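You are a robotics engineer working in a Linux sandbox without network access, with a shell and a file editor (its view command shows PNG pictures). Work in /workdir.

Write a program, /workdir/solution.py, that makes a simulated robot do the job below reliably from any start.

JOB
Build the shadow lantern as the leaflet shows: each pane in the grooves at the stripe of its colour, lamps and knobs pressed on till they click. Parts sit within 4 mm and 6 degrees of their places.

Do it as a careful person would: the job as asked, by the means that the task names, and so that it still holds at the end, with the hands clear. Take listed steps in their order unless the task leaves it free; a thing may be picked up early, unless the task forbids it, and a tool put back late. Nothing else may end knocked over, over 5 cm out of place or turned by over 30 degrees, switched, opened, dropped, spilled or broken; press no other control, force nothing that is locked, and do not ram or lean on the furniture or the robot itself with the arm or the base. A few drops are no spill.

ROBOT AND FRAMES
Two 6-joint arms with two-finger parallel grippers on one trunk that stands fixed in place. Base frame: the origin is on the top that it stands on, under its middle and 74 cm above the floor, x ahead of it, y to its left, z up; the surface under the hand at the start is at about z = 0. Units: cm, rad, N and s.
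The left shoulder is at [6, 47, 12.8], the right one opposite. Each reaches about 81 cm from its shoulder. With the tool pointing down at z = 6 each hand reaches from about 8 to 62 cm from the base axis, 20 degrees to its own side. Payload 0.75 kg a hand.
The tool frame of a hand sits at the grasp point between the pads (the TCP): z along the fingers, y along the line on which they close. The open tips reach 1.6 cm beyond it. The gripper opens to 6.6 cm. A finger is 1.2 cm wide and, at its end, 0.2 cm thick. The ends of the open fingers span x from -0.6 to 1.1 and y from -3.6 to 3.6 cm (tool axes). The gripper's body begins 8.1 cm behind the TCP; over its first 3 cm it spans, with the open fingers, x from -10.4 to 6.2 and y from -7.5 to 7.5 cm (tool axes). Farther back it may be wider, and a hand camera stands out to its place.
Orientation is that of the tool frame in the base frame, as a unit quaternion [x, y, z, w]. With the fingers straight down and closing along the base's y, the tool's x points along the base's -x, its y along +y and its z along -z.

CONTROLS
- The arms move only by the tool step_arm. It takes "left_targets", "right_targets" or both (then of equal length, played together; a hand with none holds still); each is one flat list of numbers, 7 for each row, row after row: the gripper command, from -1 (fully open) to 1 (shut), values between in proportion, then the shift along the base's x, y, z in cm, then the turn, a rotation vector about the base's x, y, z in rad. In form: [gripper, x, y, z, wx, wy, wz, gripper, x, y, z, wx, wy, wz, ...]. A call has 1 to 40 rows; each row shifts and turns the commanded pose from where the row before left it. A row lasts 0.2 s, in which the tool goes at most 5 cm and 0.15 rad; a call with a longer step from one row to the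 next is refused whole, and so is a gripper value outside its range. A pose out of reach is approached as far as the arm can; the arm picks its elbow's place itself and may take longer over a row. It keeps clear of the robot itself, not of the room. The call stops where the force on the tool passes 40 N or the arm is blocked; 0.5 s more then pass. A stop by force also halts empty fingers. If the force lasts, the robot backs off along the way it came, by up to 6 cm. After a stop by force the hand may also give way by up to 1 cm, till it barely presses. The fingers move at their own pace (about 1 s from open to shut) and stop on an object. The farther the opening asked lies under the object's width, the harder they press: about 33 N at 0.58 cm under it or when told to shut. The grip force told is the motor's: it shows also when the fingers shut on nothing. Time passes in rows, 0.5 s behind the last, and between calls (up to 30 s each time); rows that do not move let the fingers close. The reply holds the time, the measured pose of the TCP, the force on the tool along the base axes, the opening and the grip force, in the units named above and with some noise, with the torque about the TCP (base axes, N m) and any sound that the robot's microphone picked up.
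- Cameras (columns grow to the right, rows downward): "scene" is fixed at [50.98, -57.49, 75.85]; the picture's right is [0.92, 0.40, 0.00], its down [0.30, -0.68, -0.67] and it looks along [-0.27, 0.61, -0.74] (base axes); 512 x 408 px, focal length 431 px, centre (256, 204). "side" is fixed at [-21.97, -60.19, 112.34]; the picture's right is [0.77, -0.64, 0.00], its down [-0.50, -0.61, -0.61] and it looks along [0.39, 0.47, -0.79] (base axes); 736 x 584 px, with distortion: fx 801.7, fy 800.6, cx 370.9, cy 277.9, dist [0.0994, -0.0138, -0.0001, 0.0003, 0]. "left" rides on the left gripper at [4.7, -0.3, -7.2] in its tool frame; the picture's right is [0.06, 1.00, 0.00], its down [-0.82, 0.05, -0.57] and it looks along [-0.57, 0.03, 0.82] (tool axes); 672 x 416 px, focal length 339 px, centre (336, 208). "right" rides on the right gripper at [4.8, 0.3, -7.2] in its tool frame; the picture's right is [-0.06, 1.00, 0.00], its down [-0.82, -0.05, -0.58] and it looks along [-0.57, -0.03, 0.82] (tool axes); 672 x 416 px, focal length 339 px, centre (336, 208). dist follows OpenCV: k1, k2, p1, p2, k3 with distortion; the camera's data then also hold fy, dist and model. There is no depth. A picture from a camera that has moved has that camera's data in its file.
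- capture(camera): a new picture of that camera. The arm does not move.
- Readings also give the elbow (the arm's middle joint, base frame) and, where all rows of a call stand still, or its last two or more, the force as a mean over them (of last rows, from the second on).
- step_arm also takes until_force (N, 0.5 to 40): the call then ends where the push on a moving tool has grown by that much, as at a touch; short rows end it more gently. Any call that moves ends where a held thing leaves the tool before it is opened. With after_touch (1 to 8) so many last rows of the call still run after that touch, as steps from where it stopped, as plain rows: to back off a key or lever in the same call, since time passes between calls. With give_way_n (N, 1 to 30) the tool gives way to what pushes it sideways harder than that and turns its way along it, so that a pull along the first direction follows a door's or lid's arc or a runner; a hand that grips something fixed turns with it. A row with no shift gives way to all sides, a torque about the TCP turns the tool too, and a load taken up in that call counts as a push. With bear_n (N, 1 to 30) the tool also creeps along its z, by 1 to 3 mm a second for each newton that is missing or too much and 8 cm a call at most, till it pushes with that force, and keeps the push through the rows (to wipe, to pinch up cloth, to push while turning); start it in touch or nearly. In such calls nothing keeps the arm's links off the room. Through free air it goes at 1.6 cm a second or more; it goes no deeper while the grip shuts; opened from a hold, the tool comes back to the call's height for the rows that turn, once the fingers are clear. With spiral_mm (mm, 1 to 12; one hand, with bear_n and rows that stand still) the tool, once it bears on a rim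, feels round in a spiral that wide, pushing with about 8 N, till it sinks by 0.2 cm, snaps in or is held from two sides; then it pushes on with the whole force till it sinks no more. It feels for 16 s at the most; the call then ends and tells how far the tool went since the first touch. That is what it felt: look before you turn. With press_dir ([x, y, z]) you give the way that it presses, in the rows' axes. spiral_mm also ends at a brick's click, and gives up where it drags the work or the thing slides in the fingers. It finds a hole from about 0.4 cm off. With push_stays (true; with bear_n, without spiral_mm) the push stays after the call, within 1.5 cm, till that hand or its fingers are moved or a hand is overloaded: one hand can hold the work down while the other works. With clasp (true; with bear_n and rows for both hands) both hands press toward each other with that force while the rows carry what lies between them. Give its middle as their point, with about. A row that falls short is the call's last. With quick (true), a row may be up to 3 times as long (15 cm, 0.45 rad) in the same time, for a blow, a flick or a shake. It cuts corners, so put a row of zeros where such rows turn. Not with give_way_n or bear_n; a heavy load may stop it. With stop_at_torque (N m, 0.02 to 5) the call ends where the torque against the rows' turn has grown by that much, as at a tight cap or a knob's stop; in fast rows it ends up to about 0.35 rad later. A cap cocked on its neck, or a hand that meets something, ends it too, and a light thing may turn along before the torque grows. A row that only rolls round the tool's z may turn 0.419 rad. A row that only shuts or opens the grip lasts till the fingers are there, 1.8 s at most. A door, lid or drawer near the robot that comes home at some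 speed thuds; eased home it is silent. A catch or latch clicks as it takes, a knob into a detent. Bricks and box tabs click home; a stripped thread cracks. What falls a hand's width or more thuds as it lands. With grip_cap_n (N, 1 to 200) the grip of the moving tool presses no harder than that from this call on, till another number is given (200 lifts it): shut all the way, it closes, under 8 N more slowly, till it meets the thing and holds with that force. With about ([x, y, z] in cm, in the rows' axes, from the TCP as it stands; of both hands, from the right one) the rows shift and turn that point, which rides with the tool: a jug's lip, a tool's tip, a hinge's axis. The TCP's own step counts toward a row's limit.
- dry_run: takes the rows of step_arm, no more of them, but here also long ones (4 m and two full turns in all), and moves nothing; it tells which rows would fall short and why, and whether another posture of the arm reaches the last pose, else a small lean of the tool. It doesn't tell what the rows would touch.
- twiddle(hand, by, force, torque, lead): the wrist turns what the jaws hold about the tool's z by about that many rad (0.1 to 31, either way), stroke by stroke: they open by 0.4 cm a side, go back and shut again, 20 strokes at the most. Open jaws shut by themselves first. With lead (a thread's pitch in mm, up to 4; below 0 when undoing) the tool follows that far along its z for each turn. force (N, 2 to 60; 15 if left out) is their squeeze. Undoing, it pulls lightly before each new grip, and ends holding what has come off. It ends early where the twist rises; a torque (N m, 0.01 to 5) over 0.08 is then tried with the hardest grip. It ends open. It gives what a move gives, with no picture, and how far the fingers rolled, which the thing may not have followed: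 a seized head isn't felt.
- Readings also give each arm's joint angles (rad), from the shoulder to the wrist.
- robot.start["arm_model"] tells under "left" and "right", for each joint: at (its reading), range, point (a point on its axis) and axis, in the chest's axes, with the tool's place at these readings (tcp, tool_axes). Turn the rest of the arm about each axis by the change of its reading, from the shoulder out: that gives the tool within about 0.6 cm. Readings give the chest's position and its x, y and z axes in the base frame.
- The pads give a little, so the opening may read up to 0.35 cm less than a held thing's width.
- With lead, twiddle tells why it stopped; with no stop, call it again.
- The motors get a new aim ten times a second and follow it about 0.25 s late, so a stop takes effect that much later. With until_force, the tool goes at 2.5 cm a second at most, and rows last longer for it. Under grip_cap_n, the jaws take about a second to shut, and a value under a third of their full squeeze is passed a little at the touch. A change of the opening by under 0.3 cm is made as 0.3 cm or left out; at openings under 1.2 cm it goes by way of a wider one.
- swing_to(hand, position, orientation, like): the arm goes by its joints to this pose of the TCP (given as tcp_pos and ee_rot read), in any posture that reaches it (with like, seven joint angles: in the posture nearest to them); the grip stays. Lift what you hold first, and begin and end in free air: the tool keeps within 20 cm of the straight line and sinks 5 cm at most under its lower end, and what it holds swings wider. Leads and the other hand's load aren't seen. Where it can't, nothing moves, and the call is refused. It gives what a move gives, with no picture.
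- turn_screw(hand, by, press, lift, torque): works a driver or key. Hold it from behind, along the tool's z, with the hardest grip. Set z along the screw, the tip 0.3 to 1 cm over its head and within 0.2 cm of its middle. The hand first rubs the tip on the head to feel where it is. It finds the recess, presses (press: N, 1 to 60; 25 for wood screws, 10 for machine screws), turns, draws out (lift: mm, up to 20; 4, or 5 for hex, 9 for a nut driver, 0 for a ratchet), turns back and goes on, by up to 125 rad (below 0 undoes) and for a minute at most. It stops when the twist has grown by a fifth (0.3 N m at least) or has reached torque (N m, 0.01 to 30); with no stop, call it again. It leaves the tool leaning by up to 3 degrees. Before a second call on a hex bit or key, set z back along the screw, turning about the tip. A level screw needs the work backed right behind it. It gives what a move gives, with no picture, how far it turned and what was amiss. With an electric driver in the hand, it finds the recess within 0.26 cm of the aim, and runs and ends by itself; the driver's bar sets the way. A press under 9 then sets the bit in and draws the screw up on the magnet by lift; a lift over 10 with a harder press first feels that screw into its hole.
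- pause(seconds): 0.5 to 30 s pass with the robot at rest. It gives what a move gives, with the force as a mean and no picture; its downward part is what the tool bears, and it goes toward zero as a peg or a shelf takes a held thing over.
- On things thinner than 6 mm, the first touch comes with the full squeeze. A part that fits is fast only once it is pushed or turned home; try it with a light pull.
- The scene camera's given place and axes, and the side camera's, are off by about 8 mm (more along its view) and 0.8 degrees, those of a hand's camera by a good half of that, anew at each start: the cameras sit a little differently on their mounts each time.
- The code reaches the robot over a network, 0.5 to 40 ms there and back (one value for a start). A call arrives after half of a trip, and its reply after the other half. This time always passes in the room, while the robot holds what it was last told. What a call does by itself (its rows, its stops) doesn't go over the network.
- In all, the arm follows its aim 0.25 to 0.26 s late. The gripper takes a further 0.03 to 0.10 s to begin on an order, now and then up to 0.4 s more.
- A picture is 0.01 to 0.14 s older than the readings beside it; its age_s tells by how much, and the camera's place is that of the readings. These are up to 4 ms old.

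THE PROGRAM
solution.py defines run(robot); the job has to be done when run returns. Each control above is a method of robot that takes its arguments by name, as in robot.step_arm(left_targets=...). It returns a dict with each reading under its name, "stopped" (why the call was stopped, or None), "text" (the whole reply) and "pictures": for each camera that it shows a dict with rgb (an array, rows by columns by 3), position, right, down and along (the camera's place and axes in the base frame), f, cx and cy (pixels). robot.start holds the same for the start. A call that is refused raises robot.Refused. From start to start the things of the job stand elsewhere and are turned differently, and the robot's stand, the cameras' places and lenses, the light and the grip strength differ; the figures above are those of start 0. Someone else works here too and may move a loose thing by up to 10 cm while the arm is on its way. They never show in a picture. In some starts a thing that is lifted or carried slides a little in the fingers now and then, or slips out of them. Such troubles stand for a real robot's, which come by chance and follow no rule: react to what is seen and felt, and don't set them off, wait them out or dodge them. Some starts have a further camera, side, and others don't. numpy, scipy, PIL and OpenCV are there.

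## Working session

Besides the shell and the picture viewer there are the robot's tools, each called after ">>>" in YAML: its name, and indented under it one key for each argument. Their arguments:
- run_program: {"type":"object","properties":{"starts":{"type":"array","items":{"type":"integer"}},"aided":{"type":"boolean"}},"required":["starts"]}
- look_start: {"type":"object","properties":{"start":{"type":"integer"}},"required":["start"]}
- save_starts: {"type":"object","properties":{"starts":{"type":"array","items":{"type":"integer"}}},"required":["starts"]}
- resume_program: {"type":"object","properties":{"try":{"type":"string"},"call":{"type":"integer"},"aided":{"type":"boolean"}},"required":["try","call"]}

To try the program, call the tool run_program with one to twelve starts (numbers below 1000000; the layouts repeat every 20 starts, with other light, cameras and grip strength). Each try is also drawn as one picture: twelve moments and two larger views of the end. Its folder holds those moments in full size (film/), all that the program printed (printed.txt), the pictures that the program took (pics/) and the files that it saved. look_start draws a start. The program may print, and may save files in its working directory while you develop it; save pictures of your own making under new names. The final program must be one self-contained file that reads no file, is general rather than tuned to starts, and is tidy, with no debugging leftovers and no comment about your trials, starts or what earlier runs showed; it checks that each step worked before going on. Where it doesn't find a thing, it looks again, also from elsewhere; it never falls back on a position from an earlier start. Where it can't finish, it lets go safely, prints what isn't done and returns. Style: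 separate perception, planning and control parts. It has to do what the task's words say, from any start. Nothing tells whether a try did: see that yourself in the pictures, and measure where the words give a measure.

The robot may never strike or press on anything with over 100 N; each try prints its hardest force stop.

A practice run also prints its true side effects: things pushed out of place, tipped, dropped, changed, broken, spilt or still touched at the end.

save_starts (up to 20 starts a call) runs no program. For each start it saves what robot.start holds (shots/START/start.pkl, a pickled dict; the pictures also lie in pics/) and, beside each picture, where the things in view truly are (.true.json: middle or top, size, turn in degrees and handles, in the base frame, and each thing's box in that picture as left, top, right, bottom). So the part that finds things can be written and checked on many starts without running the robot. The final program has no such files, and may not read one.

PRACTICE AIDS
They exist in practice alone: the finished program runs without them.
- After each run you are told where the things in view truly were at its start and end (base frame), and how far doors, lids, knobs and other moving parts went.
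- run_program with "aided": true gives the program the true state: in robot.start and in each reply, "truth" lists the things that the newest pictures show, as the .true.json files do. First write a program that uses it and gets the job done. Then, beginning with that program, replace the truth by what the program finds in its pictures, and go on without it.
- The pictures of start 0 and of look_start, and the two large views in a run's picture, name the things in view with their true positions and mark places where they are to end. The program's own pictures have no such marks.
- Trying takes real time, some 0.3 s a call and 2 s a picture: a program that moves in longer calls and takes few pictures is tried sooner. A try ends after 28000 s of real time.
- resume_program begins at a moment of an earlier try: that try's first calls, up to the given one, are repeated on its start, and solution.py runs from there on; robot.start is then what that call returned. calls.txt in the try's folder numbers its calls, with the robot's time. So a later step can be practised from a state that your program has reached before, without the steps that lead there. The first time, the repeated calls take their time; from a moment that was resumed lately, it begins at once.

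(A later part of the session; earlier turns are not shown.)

```bash
cd /workdir; cat src/d_fitting.py src/e_kit.py
```

```text
# ======================================================================================
# Perception 3: one joint belief about all poses, corrected by the edges in pictures
# ======================================================================================

class Pose:
    """A link in a chain of rigid transforms."""

    def __init__(self, T):
        self.T = self.mean = T


def composed(chain):
    T = np.eye(4)
    for pose in chain:
        T = T @ pose.T
    return T


def spread(shift, rise, lean, turn):
    """Standard deviations for a pose whose z is upright: cm, cm, degrees, degrees."""
    return np.array([shift, shift, rise, lean * DEG, lean * DEG, turn * DEG])


class Belief:
    """The uncertain poses, with the joint covariance of their twists."""

    def __init__(self):
        self.poses, self.cov = [], np.zeros((0, 0))

    def _span(self, pose):
        return 6 * self.poses.index(pose) + np.arange(6)

    def add(self, T, deviations):
        self.poses.append(Pose(T))
        self.cov = np.pad(self.cov, (0, 6))
        self.loosen(self.poses[-1], deviations)
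        return self.poses[-1]

    def drop(self, pose):
        if pose in self.poses:
            span = self._span(pose)
            self.cov = np.delete(np.delete(self.cov, span, 0), span, 1)
            self.poses.remove(pose)

    def loosen(self, pose, deviations):
        span = self._span(pose)
        self.cov[span, span] += np.square(deviations)

    def sensitivity(self, viewer, chain):
        """How a chain's end moves against a viewer's, in its own axes, with all the twists."""
        result = np.zeros((6, len(self.cov)))
        from_world = inverse(composed(chain))
        for poses, sign in ((chain, 1), (viewer, -1)):
            T = from_world
            for pose in poses:
                T = T @ pose.T
                if pose in self.poses:
                    result[:, self._span(pose)] += sign * adjoint(T)
        return result

    def try_out(self, twists):
        for pose, twist in zip(self.poses, np.reshape(twists, (-1, 6))):
            pose.T = nudged(pose.mean, twist)

    def revert(self):
        for pose in self.poses:
            pose.T = pose.mean

    def accept(self, fit):
        self.try_out(fit.twists)
        self.cov = self.informed(fit.information)
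        for pose in self.poses:
            pose.mean = pose.T

    def informed(self, information):
        cov = np.linalg.solve(np.eye(len(self.cov)) + self.cov @ information, self.cov)
        return (cov + cov.T) / 2


class Item:
    """A shape at the end of a chain of poses. It is fitted, or it only hides others."""

    def __init__(self, shape, chain, fitted=True, margin=0.1, owner=None):
        self.shape, self.chain, self.fitted, self.margin, self.owner = shape, tuple(chain), fitted, margin, owner

    @property
    def T(self):
        return composed(self.chain)


class Shot:
    """A picture, the chain of poses that leads to its camera, and the items it may show."""

    def __init__(self, picture, chain, items=()):
        self.rgb = None
        if "rgb" in picture:
            self.rgb = np.asarray(picture["rgb"], np.float32)
            self.log = np.log(cv2.GaussianBlur(self.rgb, (0, 0), 1.3) + 14)
        self.focal, self.centre = picture["f"], np.array([picture["cx"], picture["cy"]]) - 0.5
        self.size = 2 * self.centre + 1
        self.chain, self.items = tuple(chain), list(items)
        self.freeze()

    def freeze(self):
        """Notes where the camera and the items are by the present poses."""
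        self.T = composed(self.chain)
        self.placed = {item: inverse(self.T) @ item.T for item in self.items}

    def pixels(self, seen):
        return seen[..., :2] / np.maximum(seen[..., 2:], 1e-3) * self.focal + self.centre

    def project(self, points):
        return self.pixels(apply(inverse(self.T), points))

    def inside(self, pixels, border=3):
        return ((pixels > border) & (pixels < self.size - 1 - border)).all(-1)

    def hidden(self, seen, owner=None):
        """Which of these points, in the camera's frame, lie behind some item."""
        result, ways = np.zeros(len(seen), bool), unit(seen)
        for item, T in self.placed.items():
            low, high = item.shape.hull.low.min(0), item.shape.hull.high.max(0)
            middle, bound = apply(T, (low + high) / 2), np.linalg.norm(high - low) / 2 + item.margin
            near = np.flatnonzero(~result & (middle @ middle - (ways @ middle) ** 2 < bound ** 2))
            rays, eye = seen[near] @ T[:3, :3], -T[:3, 3] @ T[:3, :3]
            for solid in item.shape.solids if len(near) else ():
                planes = solid.planes
                room = (-0.05 if item is owner else item.margin) - planes[:, 3] - planes[:, :3] @ eye
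                speed = rays @ planes[:, :3].T + 1e-12
                when = room / speed
                enter = np.where(speed < 0, when, 0).max(1)
                result[near[enter < np.where(speed > 0, when, 1).min(1).clip(max=1)]] = True
        return result


def sample(image, points):
    points = np.asarray(points, np.float32)
    return cv2.remap(image, points[..., 0], points[..., 1], cv2.INTER_LINEAR, borderMode=cv2.BORDER_REPLICATE)


class Contour:
    """The visible edge points of one item in one shot, and where the picture has them."""

    BIAS = np.array([0.35, 0.15, 0.15])  # px, common to all points: across the edges, rightward, downward

    def __init__(self, shot, item, gap=3.5, framed=True):
        self.shot, self.item = shot, item
        T = shot.placed[item]
        rows, shown = item.shape.outline(inverse(T)[:3, 3])
        seen = apply(T, rows[:, :3])
        pixel = shot.pixels(seen)
        along, inward = (shot.pixels(seen + 0.01 * rows[:, k:k + 3] @ T[:3, :3].T) - pixel for k in (3, 6))
        length = np.linalg.norm(along, axis=1) * 100 * rows[:, 10]
        index = np.flatnonzero(shown & (seen[:, 2] > 2) & (shot.inside(pixel) | (not framed)))
        index = index[np.diff(np.cumsum(np.minimum(length[index], gap)) // gap, prepend=0) > 0]
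        self.index = index = index[~shot.hidden(seen[index], item)]
        self.points, self.kind = rows[index, :3], rows[index, 9].astype(int)
        self.pixel, self.along = pixel[index], unit(along[index])
        normal = self.along[:, ::-1] * (1, -1)
        self.normal = normal * np.sign((normal * inward[index]).sum(1, keepdims=True) + 1e-12)
        self.target, self.quality = self.pixel, np.zeros(len(index))

    def __len__(self):
        return len(self.index)

    def contrast(self, inner, outer):
        """How well the log colours on both sides suit each point's kind, from -1 to 1."""
        change, weights = inner - outer, CONTRASTS[self.kind]
        signed, loose = (change @ weights[:, :3, None])[..., 0], weights[:, 3] > 0
        signed[loose] = np.maximum(signed[loose], weights[loose, 3:] * np.linalg.norm(change[loose], axis=-1))
        return np.tanh(signed * 1.5)

    def support(self, at, span):
        """The contrast found with the points at these pixels, given as points x trials x 2."""
        normal = span * self.normal[:, None]
        return self.contrast(sample(self.shot.log, at + normal), sample(self.shot.log, at - normal))

    def match(self, reach):
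        """Finds the best edge across each point, within about reach pixels."""
        steps = np.arange(-np.ceil(reach) - 4, np.ceil(reach) + 5)
        across = self.pixel[:, None] + steps[:, None] * self.normal[:, None]
        colour = sum(sample(self.shot.rgb, across + k * self.along[:, None]) for k in (-1.5, -0.5, 0.5, 1.5)) / 4
        slope = np.linalg.norm(colour[:, 2:] - colour[:, :-2], axis=2) / 2
        before, peak, after = slope[:, :-2], slope[:, 1:-1], slope[:, 2:]
        log = np.log(colour + 14)
        quality = self.contrast(log[:, 3:-1] + log[:, 4:], log[:, 1:-3] + log[:, :-4]).clip(0)
        quality *= (peak >= before) & (peak > after)
        quality *= np.clip((peak - 2) / 5, 0, 1)
        place = steps[2:-2] + 0.5 * (before - after) / np.minimum(before - 2 * peak + after, -1e-6)
        best = (quality * np.sqrt(peak) * np.exp(-np.minimum((place / reach) ** 2, 30))).argmax(1)
        rows = np.arange(len(best))
        self.quality = quality[rows, best]
        self.target = self.pixel + (place[rows, best] * (self.quality > 0))[:, None] * self.normal

    def flow(self):
        """The derivatives of the points' pixels by the item's twist."""
        T = self.shot.placed[self.item]
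        seen = apply(T, self.points)
        lens = np.zeros((len(seen), 2, 3))
        lens[:, 0, 0] = lens[:, 1, 1] = 1
        lens[:, :, 2] = -seen[:, :2] / seen[:, 2:]
        lens = lens @ T[:3, :3] * (self.shot.focal / seen[:, 2, None, None])
        return np.concatenate([lens, np.cross(self.points[:, None], lens)], 2)

    def misses(self):
        return ((self.target - self.shot.pixels(apply(self.shot.placed[self.item], self.points))) * self.normal).sum(1)

    def evidence(self, weight):
        """The information on the item's twist and the pull on it, less what a bias would explain."""
        slope = np.c_[np.einsum("nj,njk->nk", self.normal, self.flow()), np.ones(len(self)), self.normal]
        both = slope.T @ (weight[:, None] * np.c_[slope, self.misses()])
        both = both[:6] - both[:6, 6:9] @ np.linalg.solve(both[6:, 6:9] + np.diag(self.BIAS ** -2), both[6:])
        return both[:, :6], both[:, 9]

    def hits(self):
        """For each point, how surely the picture has its edge where the fit puts it."""
        return np.minimum(self.quality * 2, 1) * (np.abs(self.misses()) < 1.4)


def contours_of(shots, gap=3.5):
    for shot in shots:
        shot.freeze()
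    found = [Contour(shot, item, gap) for shot in shots for item in shot.items if item.fitted]
    return [contour for contour in found if len(contour) > 3]


class Fit:
    """Finds the twists that lay the items' edges on those in the shots; the belief stays as it is."""

    def __init__(self, belief, shots, reaches=(6, 3.5, 2, 1.5), twists=None):
        self.twists = np.zeros(len(belief.cov)) if twists is None else twists
        belief.try_out(self.twists)
        for reach in reaches:
            self.contours = contours_of(shots)
            links = [belief.sensitivity(c.shot.chain, c.item.chain) for c in self.contours]
            for contour in self.contours:
                contour.match(reach)
            for scale in (reach, reach / 2, max(reach / 3, 0.6)):
                self._step(belief, links, scale)
                for shot in shots:
                    shot.freeze()
        self.hits = [contour.hits() for contour in self.contours]
        self.score = sum(hits.sum() for hits in self.hits) - self.strain
        belief.revert()

    def _step(self, belief, links, scale):
        count = len(self.twists)
        self.information, pull = np.zeros((count, count)), np.zeros(count)
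        for contour, link in zip(self.contours, links):
            weight = contour.quality / (1 + (contour.misses() / scale) ** 2) ** 1.5 / max(scale, 0.8) ** 2
            information, push = contour.evidence(weight)
            self.information += link.T @ information @ link
            pull += link.T @ push
        force = np.linalg.solve(np.eye(count) + self.information @ belief.cov, pull + self.information @ self.twists)
        self.twists = belief.cov @ force
        self.strain = force @ self.twists
        belief.try_out(self.twists)

    def share(self, *owners):
        """The share of these owners' visible edge points that were found, and their count."""
        hits = np.concatenate([[]] + [h for c, h in zip(self.contours, self.hits) if c.item.owner in owners])
        return (hits.mean() if len(hits) else 0.0), len(hits)


def search(belief, shots):
    """Like Fit, but first sweeps the poses over all that the belief allows."""
    contours = contours_of(shots, gap=8)
    if not contours:
        return Fit(belief, shots, (1.5,))
    values, vectors = np.linalg.eigh(belief.cov)
    root = vectors * np.sqrt(values.clip(0))
    flows = [c.flow() @ (belief.sensitivity(c.shot.chain, c.item.chain) @ root) for c in contours]
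    across = np.concatenate([np.einsum("nj,njk->nk", c.normal, flow) for c, flow in zip(contours, flows)])
    _, sizes, ways = np.linalg.svd(across / np.sqrt(len(across)), full_matrices=False)
    sizes, ways = sizes[:4], ways[:4]
    pitch = 2.2
    while np.prod(2 * (3 * sizes // pitch) + 1) > 9000:
        pitch *= 1.1
    grid = [np.arange(-(3 * size // pitch), 3 * size // pitch + 1) * pitch / max(size, 1e-6) for size in sizes]
    trials = np.array(list(itertools.product(*grid)))
    trials = trials[np.linalg.norm(trials, axis=1) < 3.3]
    support = -0.5 * np.square(trials).sum(1)
    for contour, flow in zip(contours, flows):
        at = contour.pixel[:, None] + (flow @ ways.T @ trials.T).transpose(0, 2, 1)
        support += (contour.support(at, max(2, pitch * 0.7)) * contour.shot.inside(at, 0)).sum(0)
    fits = []
    while len(fits) < 3 and np.isfinite(support.max()):
        k = support.argmax()
        fits.append(Fit(belief, shots, (max(5, pitch * 1.5), 3), root @ (ways.T @ trials[k])))
        taken = np.linalg.norm((trials - trials[k]) * sizes, axis=1) < 2.2 * pitch
        support[taken | (support < 0.7 * support[k])] = -np.inf
    return Fit(belief, shots, (3, 2, 1.5), max(fits, key=lambda fit: fit.score).twists)


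def search_from(pose, twists, belief, shots):
    """Like search, but begun anew with one pose moved by each of these twists; the best beginning stays."""
    results = []
    for T in [nudged(pose.mean, twist) for twist in twists]:
        pose.T = pose.mean = T
        results.append((search(belief, shots), T))
    fit, pose.mean = max(results, key=lambda result: result[0].score)
    belief.revert()
    return fit


def search_with_jumps(jumps, belief, shots):
    """Like search, but where the shots speak for it, poses may have jumped: each by its deviations in jumps."""
    best = search(belief, shots)
    for pose, deviations in jumps.items():
        share, points = best.share(*[contour.item.owner for contour in best.contours if pose in contour.item.chain])
        needed, cov = 7 + 0.06 * points, belief.cov.copy()
        if (1 - share) * points < needed:
            continue
        belief.loosen(pose, deviations)
        jumped = search(belief, shots)
        print("      jump%s %.0f/%.0f" % ("!" * int(jumped.score > best.score + needed), jumped.score - best.score, needed), end="")  # DBG
        if jumped.score > best.score + needed:
            best = jumped
        else:
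            belief.cov = cov
    return best


def sweep(shots, shape, rest, period, area, pitch):
    """Where in the area a shape may be in its resting pose, by the shots' edges: (x, y, yaw), the best first."""
    reach = np.linalg.norm(apply(rest, shape.corners)[:, :2], axis=1).max()
    yaws = np.linspace(0, period, int(period * reach / pitch / 1.3) + 1, endpoint=False)
    tile = int(8 / pitch)
    xs, ys = (low + pitch * np.arange(-((low - high) // (pitch * tile)) * tile) for low, high in area)
    votes, counts = np.zeros((2, len(xs), len(ys), len(yaws)))
    for shot in shots:
        shot.freeze()
        rows, columns = np.mgrid[0:shot.size[1]:4, 0:shot.size[0]:4]
        rays = np.dstack([(np.dstack([columns, rows]) - shot.centre) / shot.focal, np.ones(rows.shape)])
        clear = ~shot.hidden(rays.reshape(-1, 3) * 14).reshape(rows.shape)
        clear = np.pad(clear[1:-1, 1:-1], 1).astype(np.float32)
        alone = copy.copy(shot)
        for i, j in itertools.product(range(0, len(xs), tile), range(0, len(ys), tile)):
            spots = np.array(list(itertools.product(xs[i:i + tile], ys[j:j + tile], [0])))
            middle = spots.mean(0)
            depth = apply(inverse(shot.T), middle)[2]
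            if not 8 < depth < 60 or not shot.inside(shot.project(middle), -(4 + reach / 2) * shot.focal / depth):
                continue
            shifts = ((spots - middle) @ shot.T[:3, :3]).astype(np.float32)
            for k, yaw in enumerate(yaws):
                item = Item(shape, [Pose(upright(*middle, yaw) @ rest)])
                alone.items = [item]
                alone.freeze()
                contour = Contour(alone, item, max(0.25, reach / 6) * shot.focal / depth, framed=False)
                if len(contour) < 4:
                    continue
                at = shot.pixels(apply(alone.placed[item], contour.points).astype(np.float32)[:, None] + shifts)
                shown = sample(clear, at / 4)
                support = contour.support(at, max(2.0, 0.7 * pitch * shot.focal / depth))
                votes[i:i + tile, j:j + tile, k] += (support * shown).mean(0).reshape(tile, tile)
                counts[i:i + tile, j:j + tile, k] += shown.mean(0).reshape(tile, tile)
    score = votes / (counts + 0.6) * np.outer(xs <= area[0][1], ys <= area[1][1])[..., None]
    for _ in range(12):
        i, j, k = np.unravel_index(score.argmax(), score.shape)
        if score[i, j, k] < 0.15:
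            return
        yield xs[i], ys[j], yaws[k], score[i, j, k]
        near = np.hypot(*np.meshgrid(xs - xs[i], ys - ys[j], indexing="ij")) < max(1.0, reach / 4)
        score[near[:, :, None] & (np.abs(wrapped(yaws - yaws[k], period or 1)) < 15 * DEG)] = 0


# ======================================================================================
# The kit: how each kind of part rests, is held and is seated
# ======================================================================================

TRAY = 0.4
DECK = 2.4
CORNER = 4.91


@dataclass(eq=False)
class Kind:
    name: str
    shape: Shape
    hand: str
    period: float        # the turn that leaves it the same; 0 for a round part
    rest: float          # the height of its foot as the kit comes
    lift: float = 0      # how far it must rise to come free
    width: float = 0     # between the pads
    pinches: tuple = ()  # (x, y, z, azimuth) of the points where it may be held
    tip: float = 0       # the height of the point that finds the seat
    entry: float = 0     # how far over its seat it first meets the rim
    clear: float = 0     # how far over its seat it may come in from the side
    perch: float = 1.1   # how far over the rim it is measured, clear of all that stands beside its way in
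    squeeze: float = 200
    soft: bool = False   # it gives in the grip
    press: float = 0     # the most that its click may take, in N
    host: object = None  # the kind of part that it is set on, if not the base
    span: float = 0      # from its axis to the points that must find the seat

    @property
    def opening(self):
        return min(OPEN, self.width + 1.6)

    @property
    def release(self):
        return min(OPEN, self.width + 1.0)

    @property
    def steady(self):
        """Whether it is wide enough to be set down again safely."""
        return self.width > 2

    @property
    def home(self):
        """How far over its seat it may seem to stop, before any pressing, and yet be in."""
        return 0.45 if self.press else 0.3

    @property
    def lying(self):
        """Its pose on the table when it has fallen over, about its middle."""
        return rigid(rot_y(np.pi / 2), (-self.shape.corners[:, 2].max() / 2, 0, self.width / 2))

    @property
    def lever(self):
        return abs(self.pinches[0][2] - self.tip) + self.span

    @property
    def grip_doubt(self):
        """How far it may sit from its planned place between the pads; a long part pivots more easily."""
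        return np.array([0.15, 0.04, 0.15, 0.008, 0.008 + 0.003 * self.lever, 0.008])

    @property
    def gauge(self):
        """Turns a twist of the part into errors in cm that matter at its seat."""
        sway = adjoint(rigid(None, -self.tip * UP))
        return np.diag([1, 1, 0.3, 1.0, 1.0, self.span]) @ sway


BASE = Kind("base", base_shape(), "right", np.pi, 0)
LAMP = Kind("lamp", lamp_shape(), "right", 0, TRAY, 2.0, 1.4, ((0, 0, 1.6, 0),), 0, 1.0, 2.6, press=45)
SPINDLE = Kind("spindle", spindle_shape(), "right", 0, 0.7, 3.2, 1.2, ((0, 0, 9.4, 0),), 0, 1.72, 6.2)
DRUM = Kind("drum", drum_shape(), "right", 0, TRAY, 2.0, 5.8, ((0, 0, 5.2, 0),), 6.4, 2.18, 9.6, squeeze=8, soft=True, host=SPINDLE)
WHEEL = Kind("vane wheel", wheel_shape(), "right", 0, 1.2, 2.0, 5.6, ((0, 0, 0.75, 0),), 0, 1.4, 3.0, squeeze=8, host=SPINDLE)
POST = Kind("post", post_shape(), "left", np.pi / 2, 0.7, 3.2, 1.76, ((0, 0, 11.2, 0), (0, 0, 11.9, 0)), 0, 1.71, 3.4, span=0.9)
PANE_PINCHES = tuple((0, y, 9.6, np.pi / 2) for y in (0, 1.5, -1.5))
RED_PANE = Kind("red pane", pane_shape(RED, BRIGHT), "right", np.pi, 0.7, 3.4, 0.3, PANE_PINCHES, 0, 10.9, 14.2, perch=2.9, span=4.3, host=POST)
YELLOW_PANE = replace(RED_PANE, name="yellow pane", shape=pane_shape(YELLOW, DARK))
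FRAME = Kind("top frame", frame_shape(), "left", np.pi / 2, 1.15, 2.5, 2.16,
             ((-4.98, 0, 0.5, np.pi / 2), (4.98, 0, 0.5, np.pi / 2)), 0, 2.03, 3.5, span=6.9, host=POST)
KNOB = Kind("knob", knob_shape(), "left", 0, TRAY, 3.5, 1.7, ((0, 0, 1.35, 0),), 0, 1.28, 2.7, press=45, host=POST)

CORNERS = [(x * CORNER, y * CORNER) for x, y in itertools.product((1, -1), repeat=2)]

# The leaflet's steps in their order: each lists kinds of parts with their seats on the base.
LEAFLET = [
    [(LAMP, upright(x, 0, 2.87)) for x in (1.76, -1.76)],
    [(SPINDLE, upright(z=0.68))],
    [(DRUM, upright(z=5.08))],
    [(WHEEL, upright(z=12.08))],
    [(POST, upright(x, y, 0.69)) for x, y in CORNERS],
    [((YELLOW_PANE, RED_PANE)[k % 2], upright(yaw=k * np.pi / 2) @ upright(CORNER, 0, 2.5)) for k in range(4)],
    [(FRAME, upright(z=13.47))],
    [(KNOB, upright(x, y, 14.22)) for x, y in CORNERS],
]


@dataclass(eq=False)
class Stand:
    """A wooden block that holds parts upright in a row of slots."""
    name: str
    shape: Shape
    hand: str
    period: float
    kinds: tuple
    slots: list
    filler: Shape  # what any of its parts looks like
    pinches = ()

    def filled(self):
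        whole = Shape.joined([(self.shape, np.eye(4))] + [(self.filler, slot) for slot in self.slots])
        return Kind(self.name, whole, self.hand, self.period, TRAY)


ROW = [upright(x, 0, 0.3) for x in (-7.5, -2.5, 2.5, 7.5)]
PANE_RACK = Stand("pane rack", block_shape(9, 5.4, 2.2), "right", np.pi, (RED_PANE, YELLOW_PANE), ROW, pane_shape(WARM, ANY))
POST_RACK = Stand("post rack", block_shape(9.77, 1.61, 2.0), "left", np.pi, (POST,), ROW, POST.shape)
SPINDLE_BLOCK = Stand("spindle block", block_shape(1.39, 1.39, 2.05), "right", np.pi / 2, (SPINDLE,), [upright(z=0.3)], SPINDLE.shape)
```

```bash
cd /workdir; cat src/f_arm.py src/g_scene.py
```

```text
# ======================================================================================
# Kinematics: the arm as its motors read it, and as it truly stands
# ======================================================================================

SHOULDERS = {"left": np.array([6, 47, 12.8]), "right": np.array([6, -47, 12.8])}
UPPER_ARM, LOWER_ARM, HAND = np.array([5.955, 0, 30]), 30.0, 19.97
# The swing stops short, so that the right arm can always fold back past the cabinet.
JOINT_LOW = np.array([-2.9, -1.7, 0.5, -2.0, 0.25, -2.9])
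JOINT_HIGH = np.array([1.78, 1.17, 2.8, 2.0, 2.1, 2.9])
LEEWAY = 0.14  # how far a move may go past the range that plans keep to
DOWN = np.diag([-1.0, 1.0, -1.0])
OPEN = 6.6

# How far each link may truly lie from its nominal place, shoulder to tool: cm, then rad.
LINK_ERRORS = np.array([[0.4, 0.3, 0.12, 0.004, 0.01, 0.02], [0.1, 0.05, 0.05, 0.002, 0.02, 0.002],
                        [0.15, 0.05, 0.1, 0.002, 0.025, 0.002], [0.1, 0.05, 0.1, 0.002, 0.003, 0.05],
                        [0.03, 0.03, 0.03, 0.002, 0.035, 0.002], [0.03, 0.03, 0.03, 0.002, 0.002, 0.04],
                        [0.1, 0.05, 0.1, 0.004, 0.005, 0.002]])
WANDER = 0.15  # the share of these errors that is new after a travel of one radian
MOUNT_ERROR = np.array([0.4, 0.4, 0.6, 0.008, 0.008, 0.008])
MOUNT_DEPTHS = np.outer(np.linspace(-2.4, 2.4, 7), np.eye(6)[2])
READING_ERROR = np.array([0.02, 0.02, 0.02, 0.0006, 0.0006, 0.0006])
POSE_NOISE, JOINT_NOISE = np.repeat([0.01, 0.001], 3), 0.00055
MIRROR = {"left": np.array([-1, 1, 1, -1, 1, -1]), "right": np.ones(6)}


def links(hand, q):
    return [rigid(None, SHOULDERS[hand]), rigid(rot_z(q[0])), rigid(rot_y(q[1]), rot_y(q[1]) @ UPPER_ARM),
            rigid(rot_y(q[2]), rot_y(q[2]) @ UP * LOWER_ARM), rigid(rot_z(q[3])), rigid(rot_y(q[4])),
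            rigid(rot_z(q[5]), HAND * UP)]


def forward(hand, q):
    return np.linalg.multi_dot(links(hand, q))


def backward(hand, T):
    """The joint angles for a pose, with the elbow up; None where it is out of reach."""
    wrist = T[:3, 3] - HAND * T[:3, 2] - SHOULDERS[hand]
    upper, crook = np.linalg.norm(UPPER_ARM), np.arctan2(UPPER_ARM[0], UPPER_ARM[2])
    cosine = (wrist @ wrist - upper ** 2 - LOWER_ARM ** 2) / (2 * upper * LOWER_ARM)
    if abs(cosine) > 1:
        return None
    bend, swing = np.arccos(cosine), np.arctan2(wrist[1], wrist[0])
    pitch = (np.arctan2(np.hypot(*wrist[:2]), wrist[2]) - crook
             - np.arctan2(LOWER_ARM * np.sin(bend), upper + LOWER_ARM * cosine))
    M = (rot_z(swing) @ rot_y(pitch + bend + crook)).T @ T[:3, :3]
    return np.array([swing, pitch, bend + crook, np.arctan2(M[1, 2], M[0, 2]), np.arccos(np.clip(M[2, 2], -1, 1)),
                     np.arctan2(M[2, 1], -M[2, 0])])


def within_range(q, leeway=0.0):
    return (q > JOINT_LOW - leeway).all() and (q < JOINT_HIGH + leeway).all()


def jacobian(hand, q, point):
    """The motion of a point on the tool (3 rows) and the tool's turn (3 rows) with each joint."""
    frames = list(itertools.accumulate(links(hand, q), np.matmul))
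    axes = np.array([frame[:3, k] for frame, k in zip(frames, (2, 1, 1, 2, 1, 2))])
    return np.r_[np.cross(axes, point - np.array([frame[:3, 3] for frame in frames[:6]])).T, axes.T]


def read_pose(reply, hand):
    return rigid(Rotation.from_quat(reply[hand + "_ee_rot"]).as_matrix(), reply[hand + "_tcp_pos"])


def read_joints(reply, hand):
    """The joint angles that best suit both their own rounded readings and the tool's pose."""
    q = np.delete(reply[hand + "_joint angles"], 2) * MIRROR[hand]
    read, nominal = read_pose(reply, hand), forward(hand, q)
    miss = np.r_[read[:3, 3] - nominal[:3, 3], rotvec(read[:3, :3] @ nominal[:3, :3].T)] / POSE_NOISE
    slope = jacobian(hand, q, nominal[:3, 3]) / POSE_NOISE[:, None]
    return q + np.linalg.solve(slope.T @ slope + np.eye(6) / JOINT_NOISE ** 2, slope.T @ miss)


def camera_pose(picture):
    axes = np.array([picture["right"], picture["down"], picture["along"]]).T
    return rigid(Rotation.from_matrix(axes).as_matrix(), picture["position"])


def tool_turn(azimuth, tilt):
    """The fingers lean from straight down toward the azimuth, with the camera behind them."""
    return rot_z(azimuth) @ rot_y(-tilt) @ DOWN


class Arm:
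    """What is known of one arm: its readings, the errors of its links and its camera's mount."""

    def __init__(self, hand, belief, start):
        self.hand, self.belief = hand, belief
        self.errors = [belief.add(np.eye(4), deviations) for deviations in LINK_ERRORS]
        picture = start["pictures"][hand]
        self.lens = {key: picture[key] for key in ("f", "cx", "cy")}
        self.nominal_mount = inverse(read_pose(start, hand)) @ camera_pose(picture)
        self.mount = belief.add(self.nominal_mount, MOUNT_ERROR)
        self.jitters, self.noted, self.trail = [], None, []
        self.read(start)

    def read(self, reply):
        self.angles, self.q = reply[self.hand + "_joint angles"], read_joints(reply, self.hand)
        self.gap = reply[self.hand + "_finger_gap"]
        self.force = np.array(reply[self.hand + "_ft_force"])

    def chain(self, q=None):
        nominal = links(self.hand, self.q if q is None else q)
        return tuple(pose for link, error in zip(nominal, self.errors) for pose in (Pose(link), error))

    def stance(self):
        """The chain for the present readings, with their small error as an uncertain pose."""
        travel = np.abs(self.q - self.noted[0]).max() if self.noted else 0
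        if not self.noted or travel > 0.0025:
            for error, deviations in zip(self.errors, LINK_ERRORS):
                self.belief.loosen(error, WANDER * np.sqrt(travel) * deviations)
            self.jitters.append(self.belief.add(np.eye(4), READING_ERROR))
            if len(self.jitters) > 6:
                self.belief.drop(self.jitters.pop(0))
            self.noted = self.q, self.chain() + (self.jitters[-1],)
        return self.noted[1]

    def pose(self, q=None):
        return composed(self.chain(q))

    def joints_for(self, T, leeway=0.0):
        """The readings at which the tool truly has this pose; None where it cannot."""
        nominal = shifted(T, 2 * unit(SHOULDERS[self.hand] - T[:3, 3]))
        for _ in range(3):
            q = backward(self.hand, nominal)
            if q is None:
                return None
            nominal = T @ inverse(self.pose(q)) @ nominal
        q = backward(self.hand, nominal)
        return q if q is not None and within_range(q, leeway) else None

    def items(self, chain, own_view):
        fingers = [Item(shape, chain + (Pose(upright(y=side * self.gap / 2)),), False, 0.12, self)
                   for side, shape in FINGERS.items()]
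        return fingers if own_view else fingers + [Item(PALM, chain, False, 0.3), Item(FOREARM, chain[:8], False, 0.3)]


# ======================================================================================
# Perception 4: the scene, and finding things in it
# ======================================================================================

AREAS = {"base": ((10, 42), (-14, 10)), "right": ((7, 52), (-48, -6)), "left": ((7, 52), (-2, 44))}
STRIPES = np.array(list(itertools.product((-6.18, 6.18), np.linspace(-3, 3, 7), [DECK + 0.12])))
PANE_MARGINS = np.array(list(itertools.product((-0.26, 0.26), (-1.3, -0.7, 0, 0.7, 1.3), (8.4, 8.8, 9.2))))
SLIDE = np.array([0.3, 0.02, 0.4, 0.004, 0.06, 0.004])  # how far a part may slide between the pads
SHOVE = spread(0.5, 0.05, 0.3, 2.5)                     # how far a touch may move what stands free
SLIP = spread(0.4, 0.4, 2.5, 2.5)                       # how far a part may sit beside its slot or seat
SWINGS = np.outer(np.linspace(-0.8, 0.8, 9), np.eye(6)[4])
SEEN = 0.55  # the share of a thing's edges that must be found for it to count as seen


def pooled(sightings):
    """Joins sightings, each a share of found edge points and their count, into one."""
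    shares, counts = np.reshape(list(sightings), (-1, 2)).T
    return shares @ counts / max(counts.sum(), 1), counts.sum()


def convincing(sightings):
    share, points = pooled(sightings)
    return points >= 30 and share >= SEEN


def refuting(sightings):
    share, points = pooled(sightings)
    return points >= 60 and share < SEEN - 0.1


class Thing:
    """Something that stands on the table, sits on another thing or is held by an arm."""

    def __init__(self, kind):
        self.kind, self.parent, self.pose, self.offset = kind, None, None, None

    @property
    def held(self):
        return isinstance(self.parent, Arm)

    @property
    def mounted(self):
        return isinstance(self.parent, Thing) and self.parent.kind is BASE

    def chain(self, stances=None):
        if self.held:
            above = stances[self.parent] if stances else self.parent.chain()
        else:
            above = self.parent.chain(stances) if self.parent else ()
        return above + (self.pose, self.offset)

    @property
    def T(self):
        return composed(self.chain())

    @property
    def shape(self):
        if self.held and self.kind.soft:
            return self.kind.shape.squashed((self.parent.gap + D["sg"]) / self.kind.width)
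        return self.kind.shape

    @property
    def on_parent(self):
        return self.pose.T @ self.offset.T

    @property
    def middle(self):
        corners = self.kind.shape.corners
        return apply(self.T, (corners.min(0) + corners.max(0)) / 2)

    def hull(self):
        return self.kind.shape.hull.at(self.T)


class Scene:
    """All that is known of the arms and the things."""

    def __init__(self, robot):
        self.robot, self.belief = robot, Belief()
        self.arms = {hand: Arm(hand, self.belief, robot.start) for hand in SHOULDERS}
        self.things, self.base, self.surveyed, self.depth = [], None, False, 36

    def other(self, arm):
        return next(other for other in self.arms.values() if other is not arm)

    def on(self, parent):
        return [thing for thing in self.things if thing.parent is parent]

    def put(self, thing, T, deviations, parent=None, offset=np.eye(4)):
        """Enters a thing at an uncertain pose on its parent, followed by a fixed offset."""
        self.belief.drop(thing.pose)
        thing.parent, thing.pose, thing.offset = parent, self.belief.add(T, deviations), Pose(offset)
        if thing not in self.things:
            self.things.append(thing)
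        return thing

    def forget(self, thing):
        for child in self.on(thing):
            self.forget(child)
        self.belief.drop(thing.pose)
        self.things.remove(thing)

    def photograph(self, arm):
        picture = self.robot.capture(camera=arm.hand)["pictures"][arm.hand]
        arm.q = backward(arm.hand, camera_pose(picture) @ inverse(arm.nominal_mount))
        return self._shot(picture, arm, {each: each.stance() for each in self.arms.values()})

    def imagine(self, arm, q):
        """The shot, without a picture, that an arm would take in some posture."""
        other = self.other(arm)
        return self._shot(arm.lens, arm, {arm: arm.chain(q), other: other.stance()})

    def _shot(self, picture, arm, stances):
        shot = Shot(picture, stances[arm] + (arm.mount,))
        shot.arm, shot.stances = arm, stances
        shot.bodies = [item for each, chain in stances.items() for item in each.items(chain, each is arm)]
        return shot

    def stage(self, shots, subjects):
        """Fills the shots with all that is known; the subjects (things, or an arm for its fingers) are fitted."""
        for shot in shots:
            shot.items = shot.bodies + [Item(t.shape, t.chain(shot.stances), owner=t) for t in self.things]
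            for item in shot.items:
                item.fitted = item.owner in subjects

    def study(self, shots, subjects, method=Fit):
        """Corrects the belief by the subjects that are seen. Gives each one's share of found edges and their count."""
        subjects, found = list(subjects), {}
        while subjects:
            self.stage(shots, subjects)
            fit = method(self.belief, shots)
            found.update({subject: fit.share(subject) for subject in subjects})
            doubtful = [subject for subject in subjects if found[subject][1] and found[subject][0] < SEEN]
            if not doubtful:
                self.belief.accept(fit)
                break
            subjects.remove(min(doubtful, key=found.get))
        return found

    def regain(self, part, shots):
        """Looks for a held part that may have swung far round between the pads."""
        T, cov = part.pose.T, self.belief.cov.copy()
        self.belief.loosen(part.pose, SLIDE)
        self.stage(shots, [part])
        fit = search_from(part.pose, SWINGS, self.belief, shots)
        print("      regain", np.round(fit.share(part), 2), twist_between(T, part.pose.T))  # DBG
        if fit.share(part)[0] >= SEEN + 0.15:
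            self.belief.accept(fit)
            return fit.share(part)
        part.pose.T = part.pose.mean = T
        self.belief.cov = cov
        return 0.0, 0

    def before_leaflet(self, area):
        """The part of an area that lies before the leaflet, whose pictures look much like the parts."""
        (near, far), across = area
        return (min(near, self.depth), min(far, self.depth + 1)), across

    def vacant(self, hull, allowed=0.3):
        return all(hull.distance(thing.hull(), 1) > -allowed for thing in self.things)

    def find(self, kind, shots, area, count=1, slack=0.5, rest=None):
        """Looks for free things of a kind, as the kit comes or in another resting pose; enters the sure ones."""
        self.stage(shots, ())
        doubt = spread(slack, *((0.06, 0.3) if rest is None else (0.25, 3)), 4 * slack * bool(kind.period))
        rest, found = upright(z=kind.rest) if rest is None else rest, []
        pitch = 0.3 if np.ptp(kind.shape.corners, axis=0).max() < 4 else 0.45
        for x, y, yaw, _ in sweep(shots, kind.shape, rest, kind.period, area, pitch):
            if len(found) < count and self.vacant(kind.shape.hull.at(upright(x, y, 0, yaw) @ rest)):
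                thing = self.put(Thing(kind), upright(x, y, 0, yaw), doubt, None, rest)
                share, points = self.study(shots, [thing], search)[thing]
                print("   ", kind.name, np.round([x, y], 1), round(_, 2), round(share, 2), points)  # DBG
                if share >= SEEN + 0.08 and points >= 25:
                    found.append(thing)
                else:
                    self.forget(thing)
        return found

    def relocate(self, thing, shots, reach):
        """Looks near its last place for a thing that was moved or fell, with all that is on it; says if found."""
        family, level = [thing] + self.on(thing), upright(z=TRAY / 2)
        shape = Shape.joined([(thing.shape, np.eye(4))] + [(part.shape, part.on_parent) for part in family[1:]])
        ways = [(level, 2 * np.pi if family[1:] else thing.kind.period)]
        if thing.kind.pinches and thing.kind.width < shape.corners[:, 2].max():
            ways.append((level @ thing.kind.lying, 2 * np.pi))
        area = self.before_leaflet([(middle - reach, middle + reach) for middle in thing.middle[:2]])
        self.things = [other for other in self.things if other not in family]
        matches = []
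        for rest, period in ways:
            for double in self.find(Kind(thing.kind.name, shape, thing.kind.hand, period, 0), shots, area, rest=rest):
                share, points = self.study(shots, [double])[double]
                matches.append((share, double.pose.T, rest))
                self.forget(double)
        self.things += family
        if matches:
            _, T, rest = max(matches, key=lambda match: match[0])
            self.put(thing, T, spread(0.3, 0.15, 1.5, 2), None, rest)
            self.study(shots, family)
        return bool(matches)

    def find_stand(self, stand, shots, area):
        """Looks for a stand and enters it with the parts in its slots."""
        holder = next(iter(self.find(stand.filled(), shots, area)), None)
        if holder:
            holder.kind = stand
            self.depth = max(self.depth, *(thing.hull().high[:, 0].max() for thing in (holder, self.base)))
            parts = [self.put(Thing(stand.kinds[0]), slot, spread(0.06, 0.04, 1, 1), holder) for slot in stand.slots]
            if len(stand.kinds) > 1:
                parts.sort(key=lambda part: self.yellowness(part, PANE_MARGINS, shots))
                print("      ", [round(self.yellowness(part, PANE_MARGINS, shots), 2) for part in parts])  # DBG
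                for part in parts[len(parts) // 2:]:
                    part.kind = stand.kinds[1]
            found = self.study(shots, parts)
            print("      ", [(p.kind.name, np.round(v, 2)) for p, v in found.items()])  # DBG
        return holder

    def find_base(self, shots):
        """Looks for the base and makes sure that its yellow stripes lie along its x."""
        self.base = base = next(iter(self.find(BASE, shots, AREAS["base"], slack=1.0)), None)
        if base: print("    stripes", self.yellowness(base, STRIPES, shots), self.yellowness(base, STRIPES[:, [1, 0, 2]], shots))  # DBG
        if base and self.yellowness(base, STRIPES, shots) < self.yellowness(base, STRIPES[:, [1, 0, 2]], shots):
            self.put(base, base.T @ upright(yaw=np.pi / 2), spread(1.0, 0.06, 0.3, 4))
            self.study(shots, [base])
        return base

    def yellowness(self, thing, points, shots):
        """How yellow rather than red a thing looks behind these points just off its surface."""
        self.stage(shots, ())
        values = []
        for shot in shots:
            shot.freeze()
            seen = apply(inverse(shot.T) @ thing.T, points)
            pixels = shot.pixels(seen)
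            values += list((sample(shot.log, pixels[None])[0] @ (-1, 1, 0))[shot.inside(pixels) & ~shot.hidden(seen)])
        return np.median(values or [0])
```

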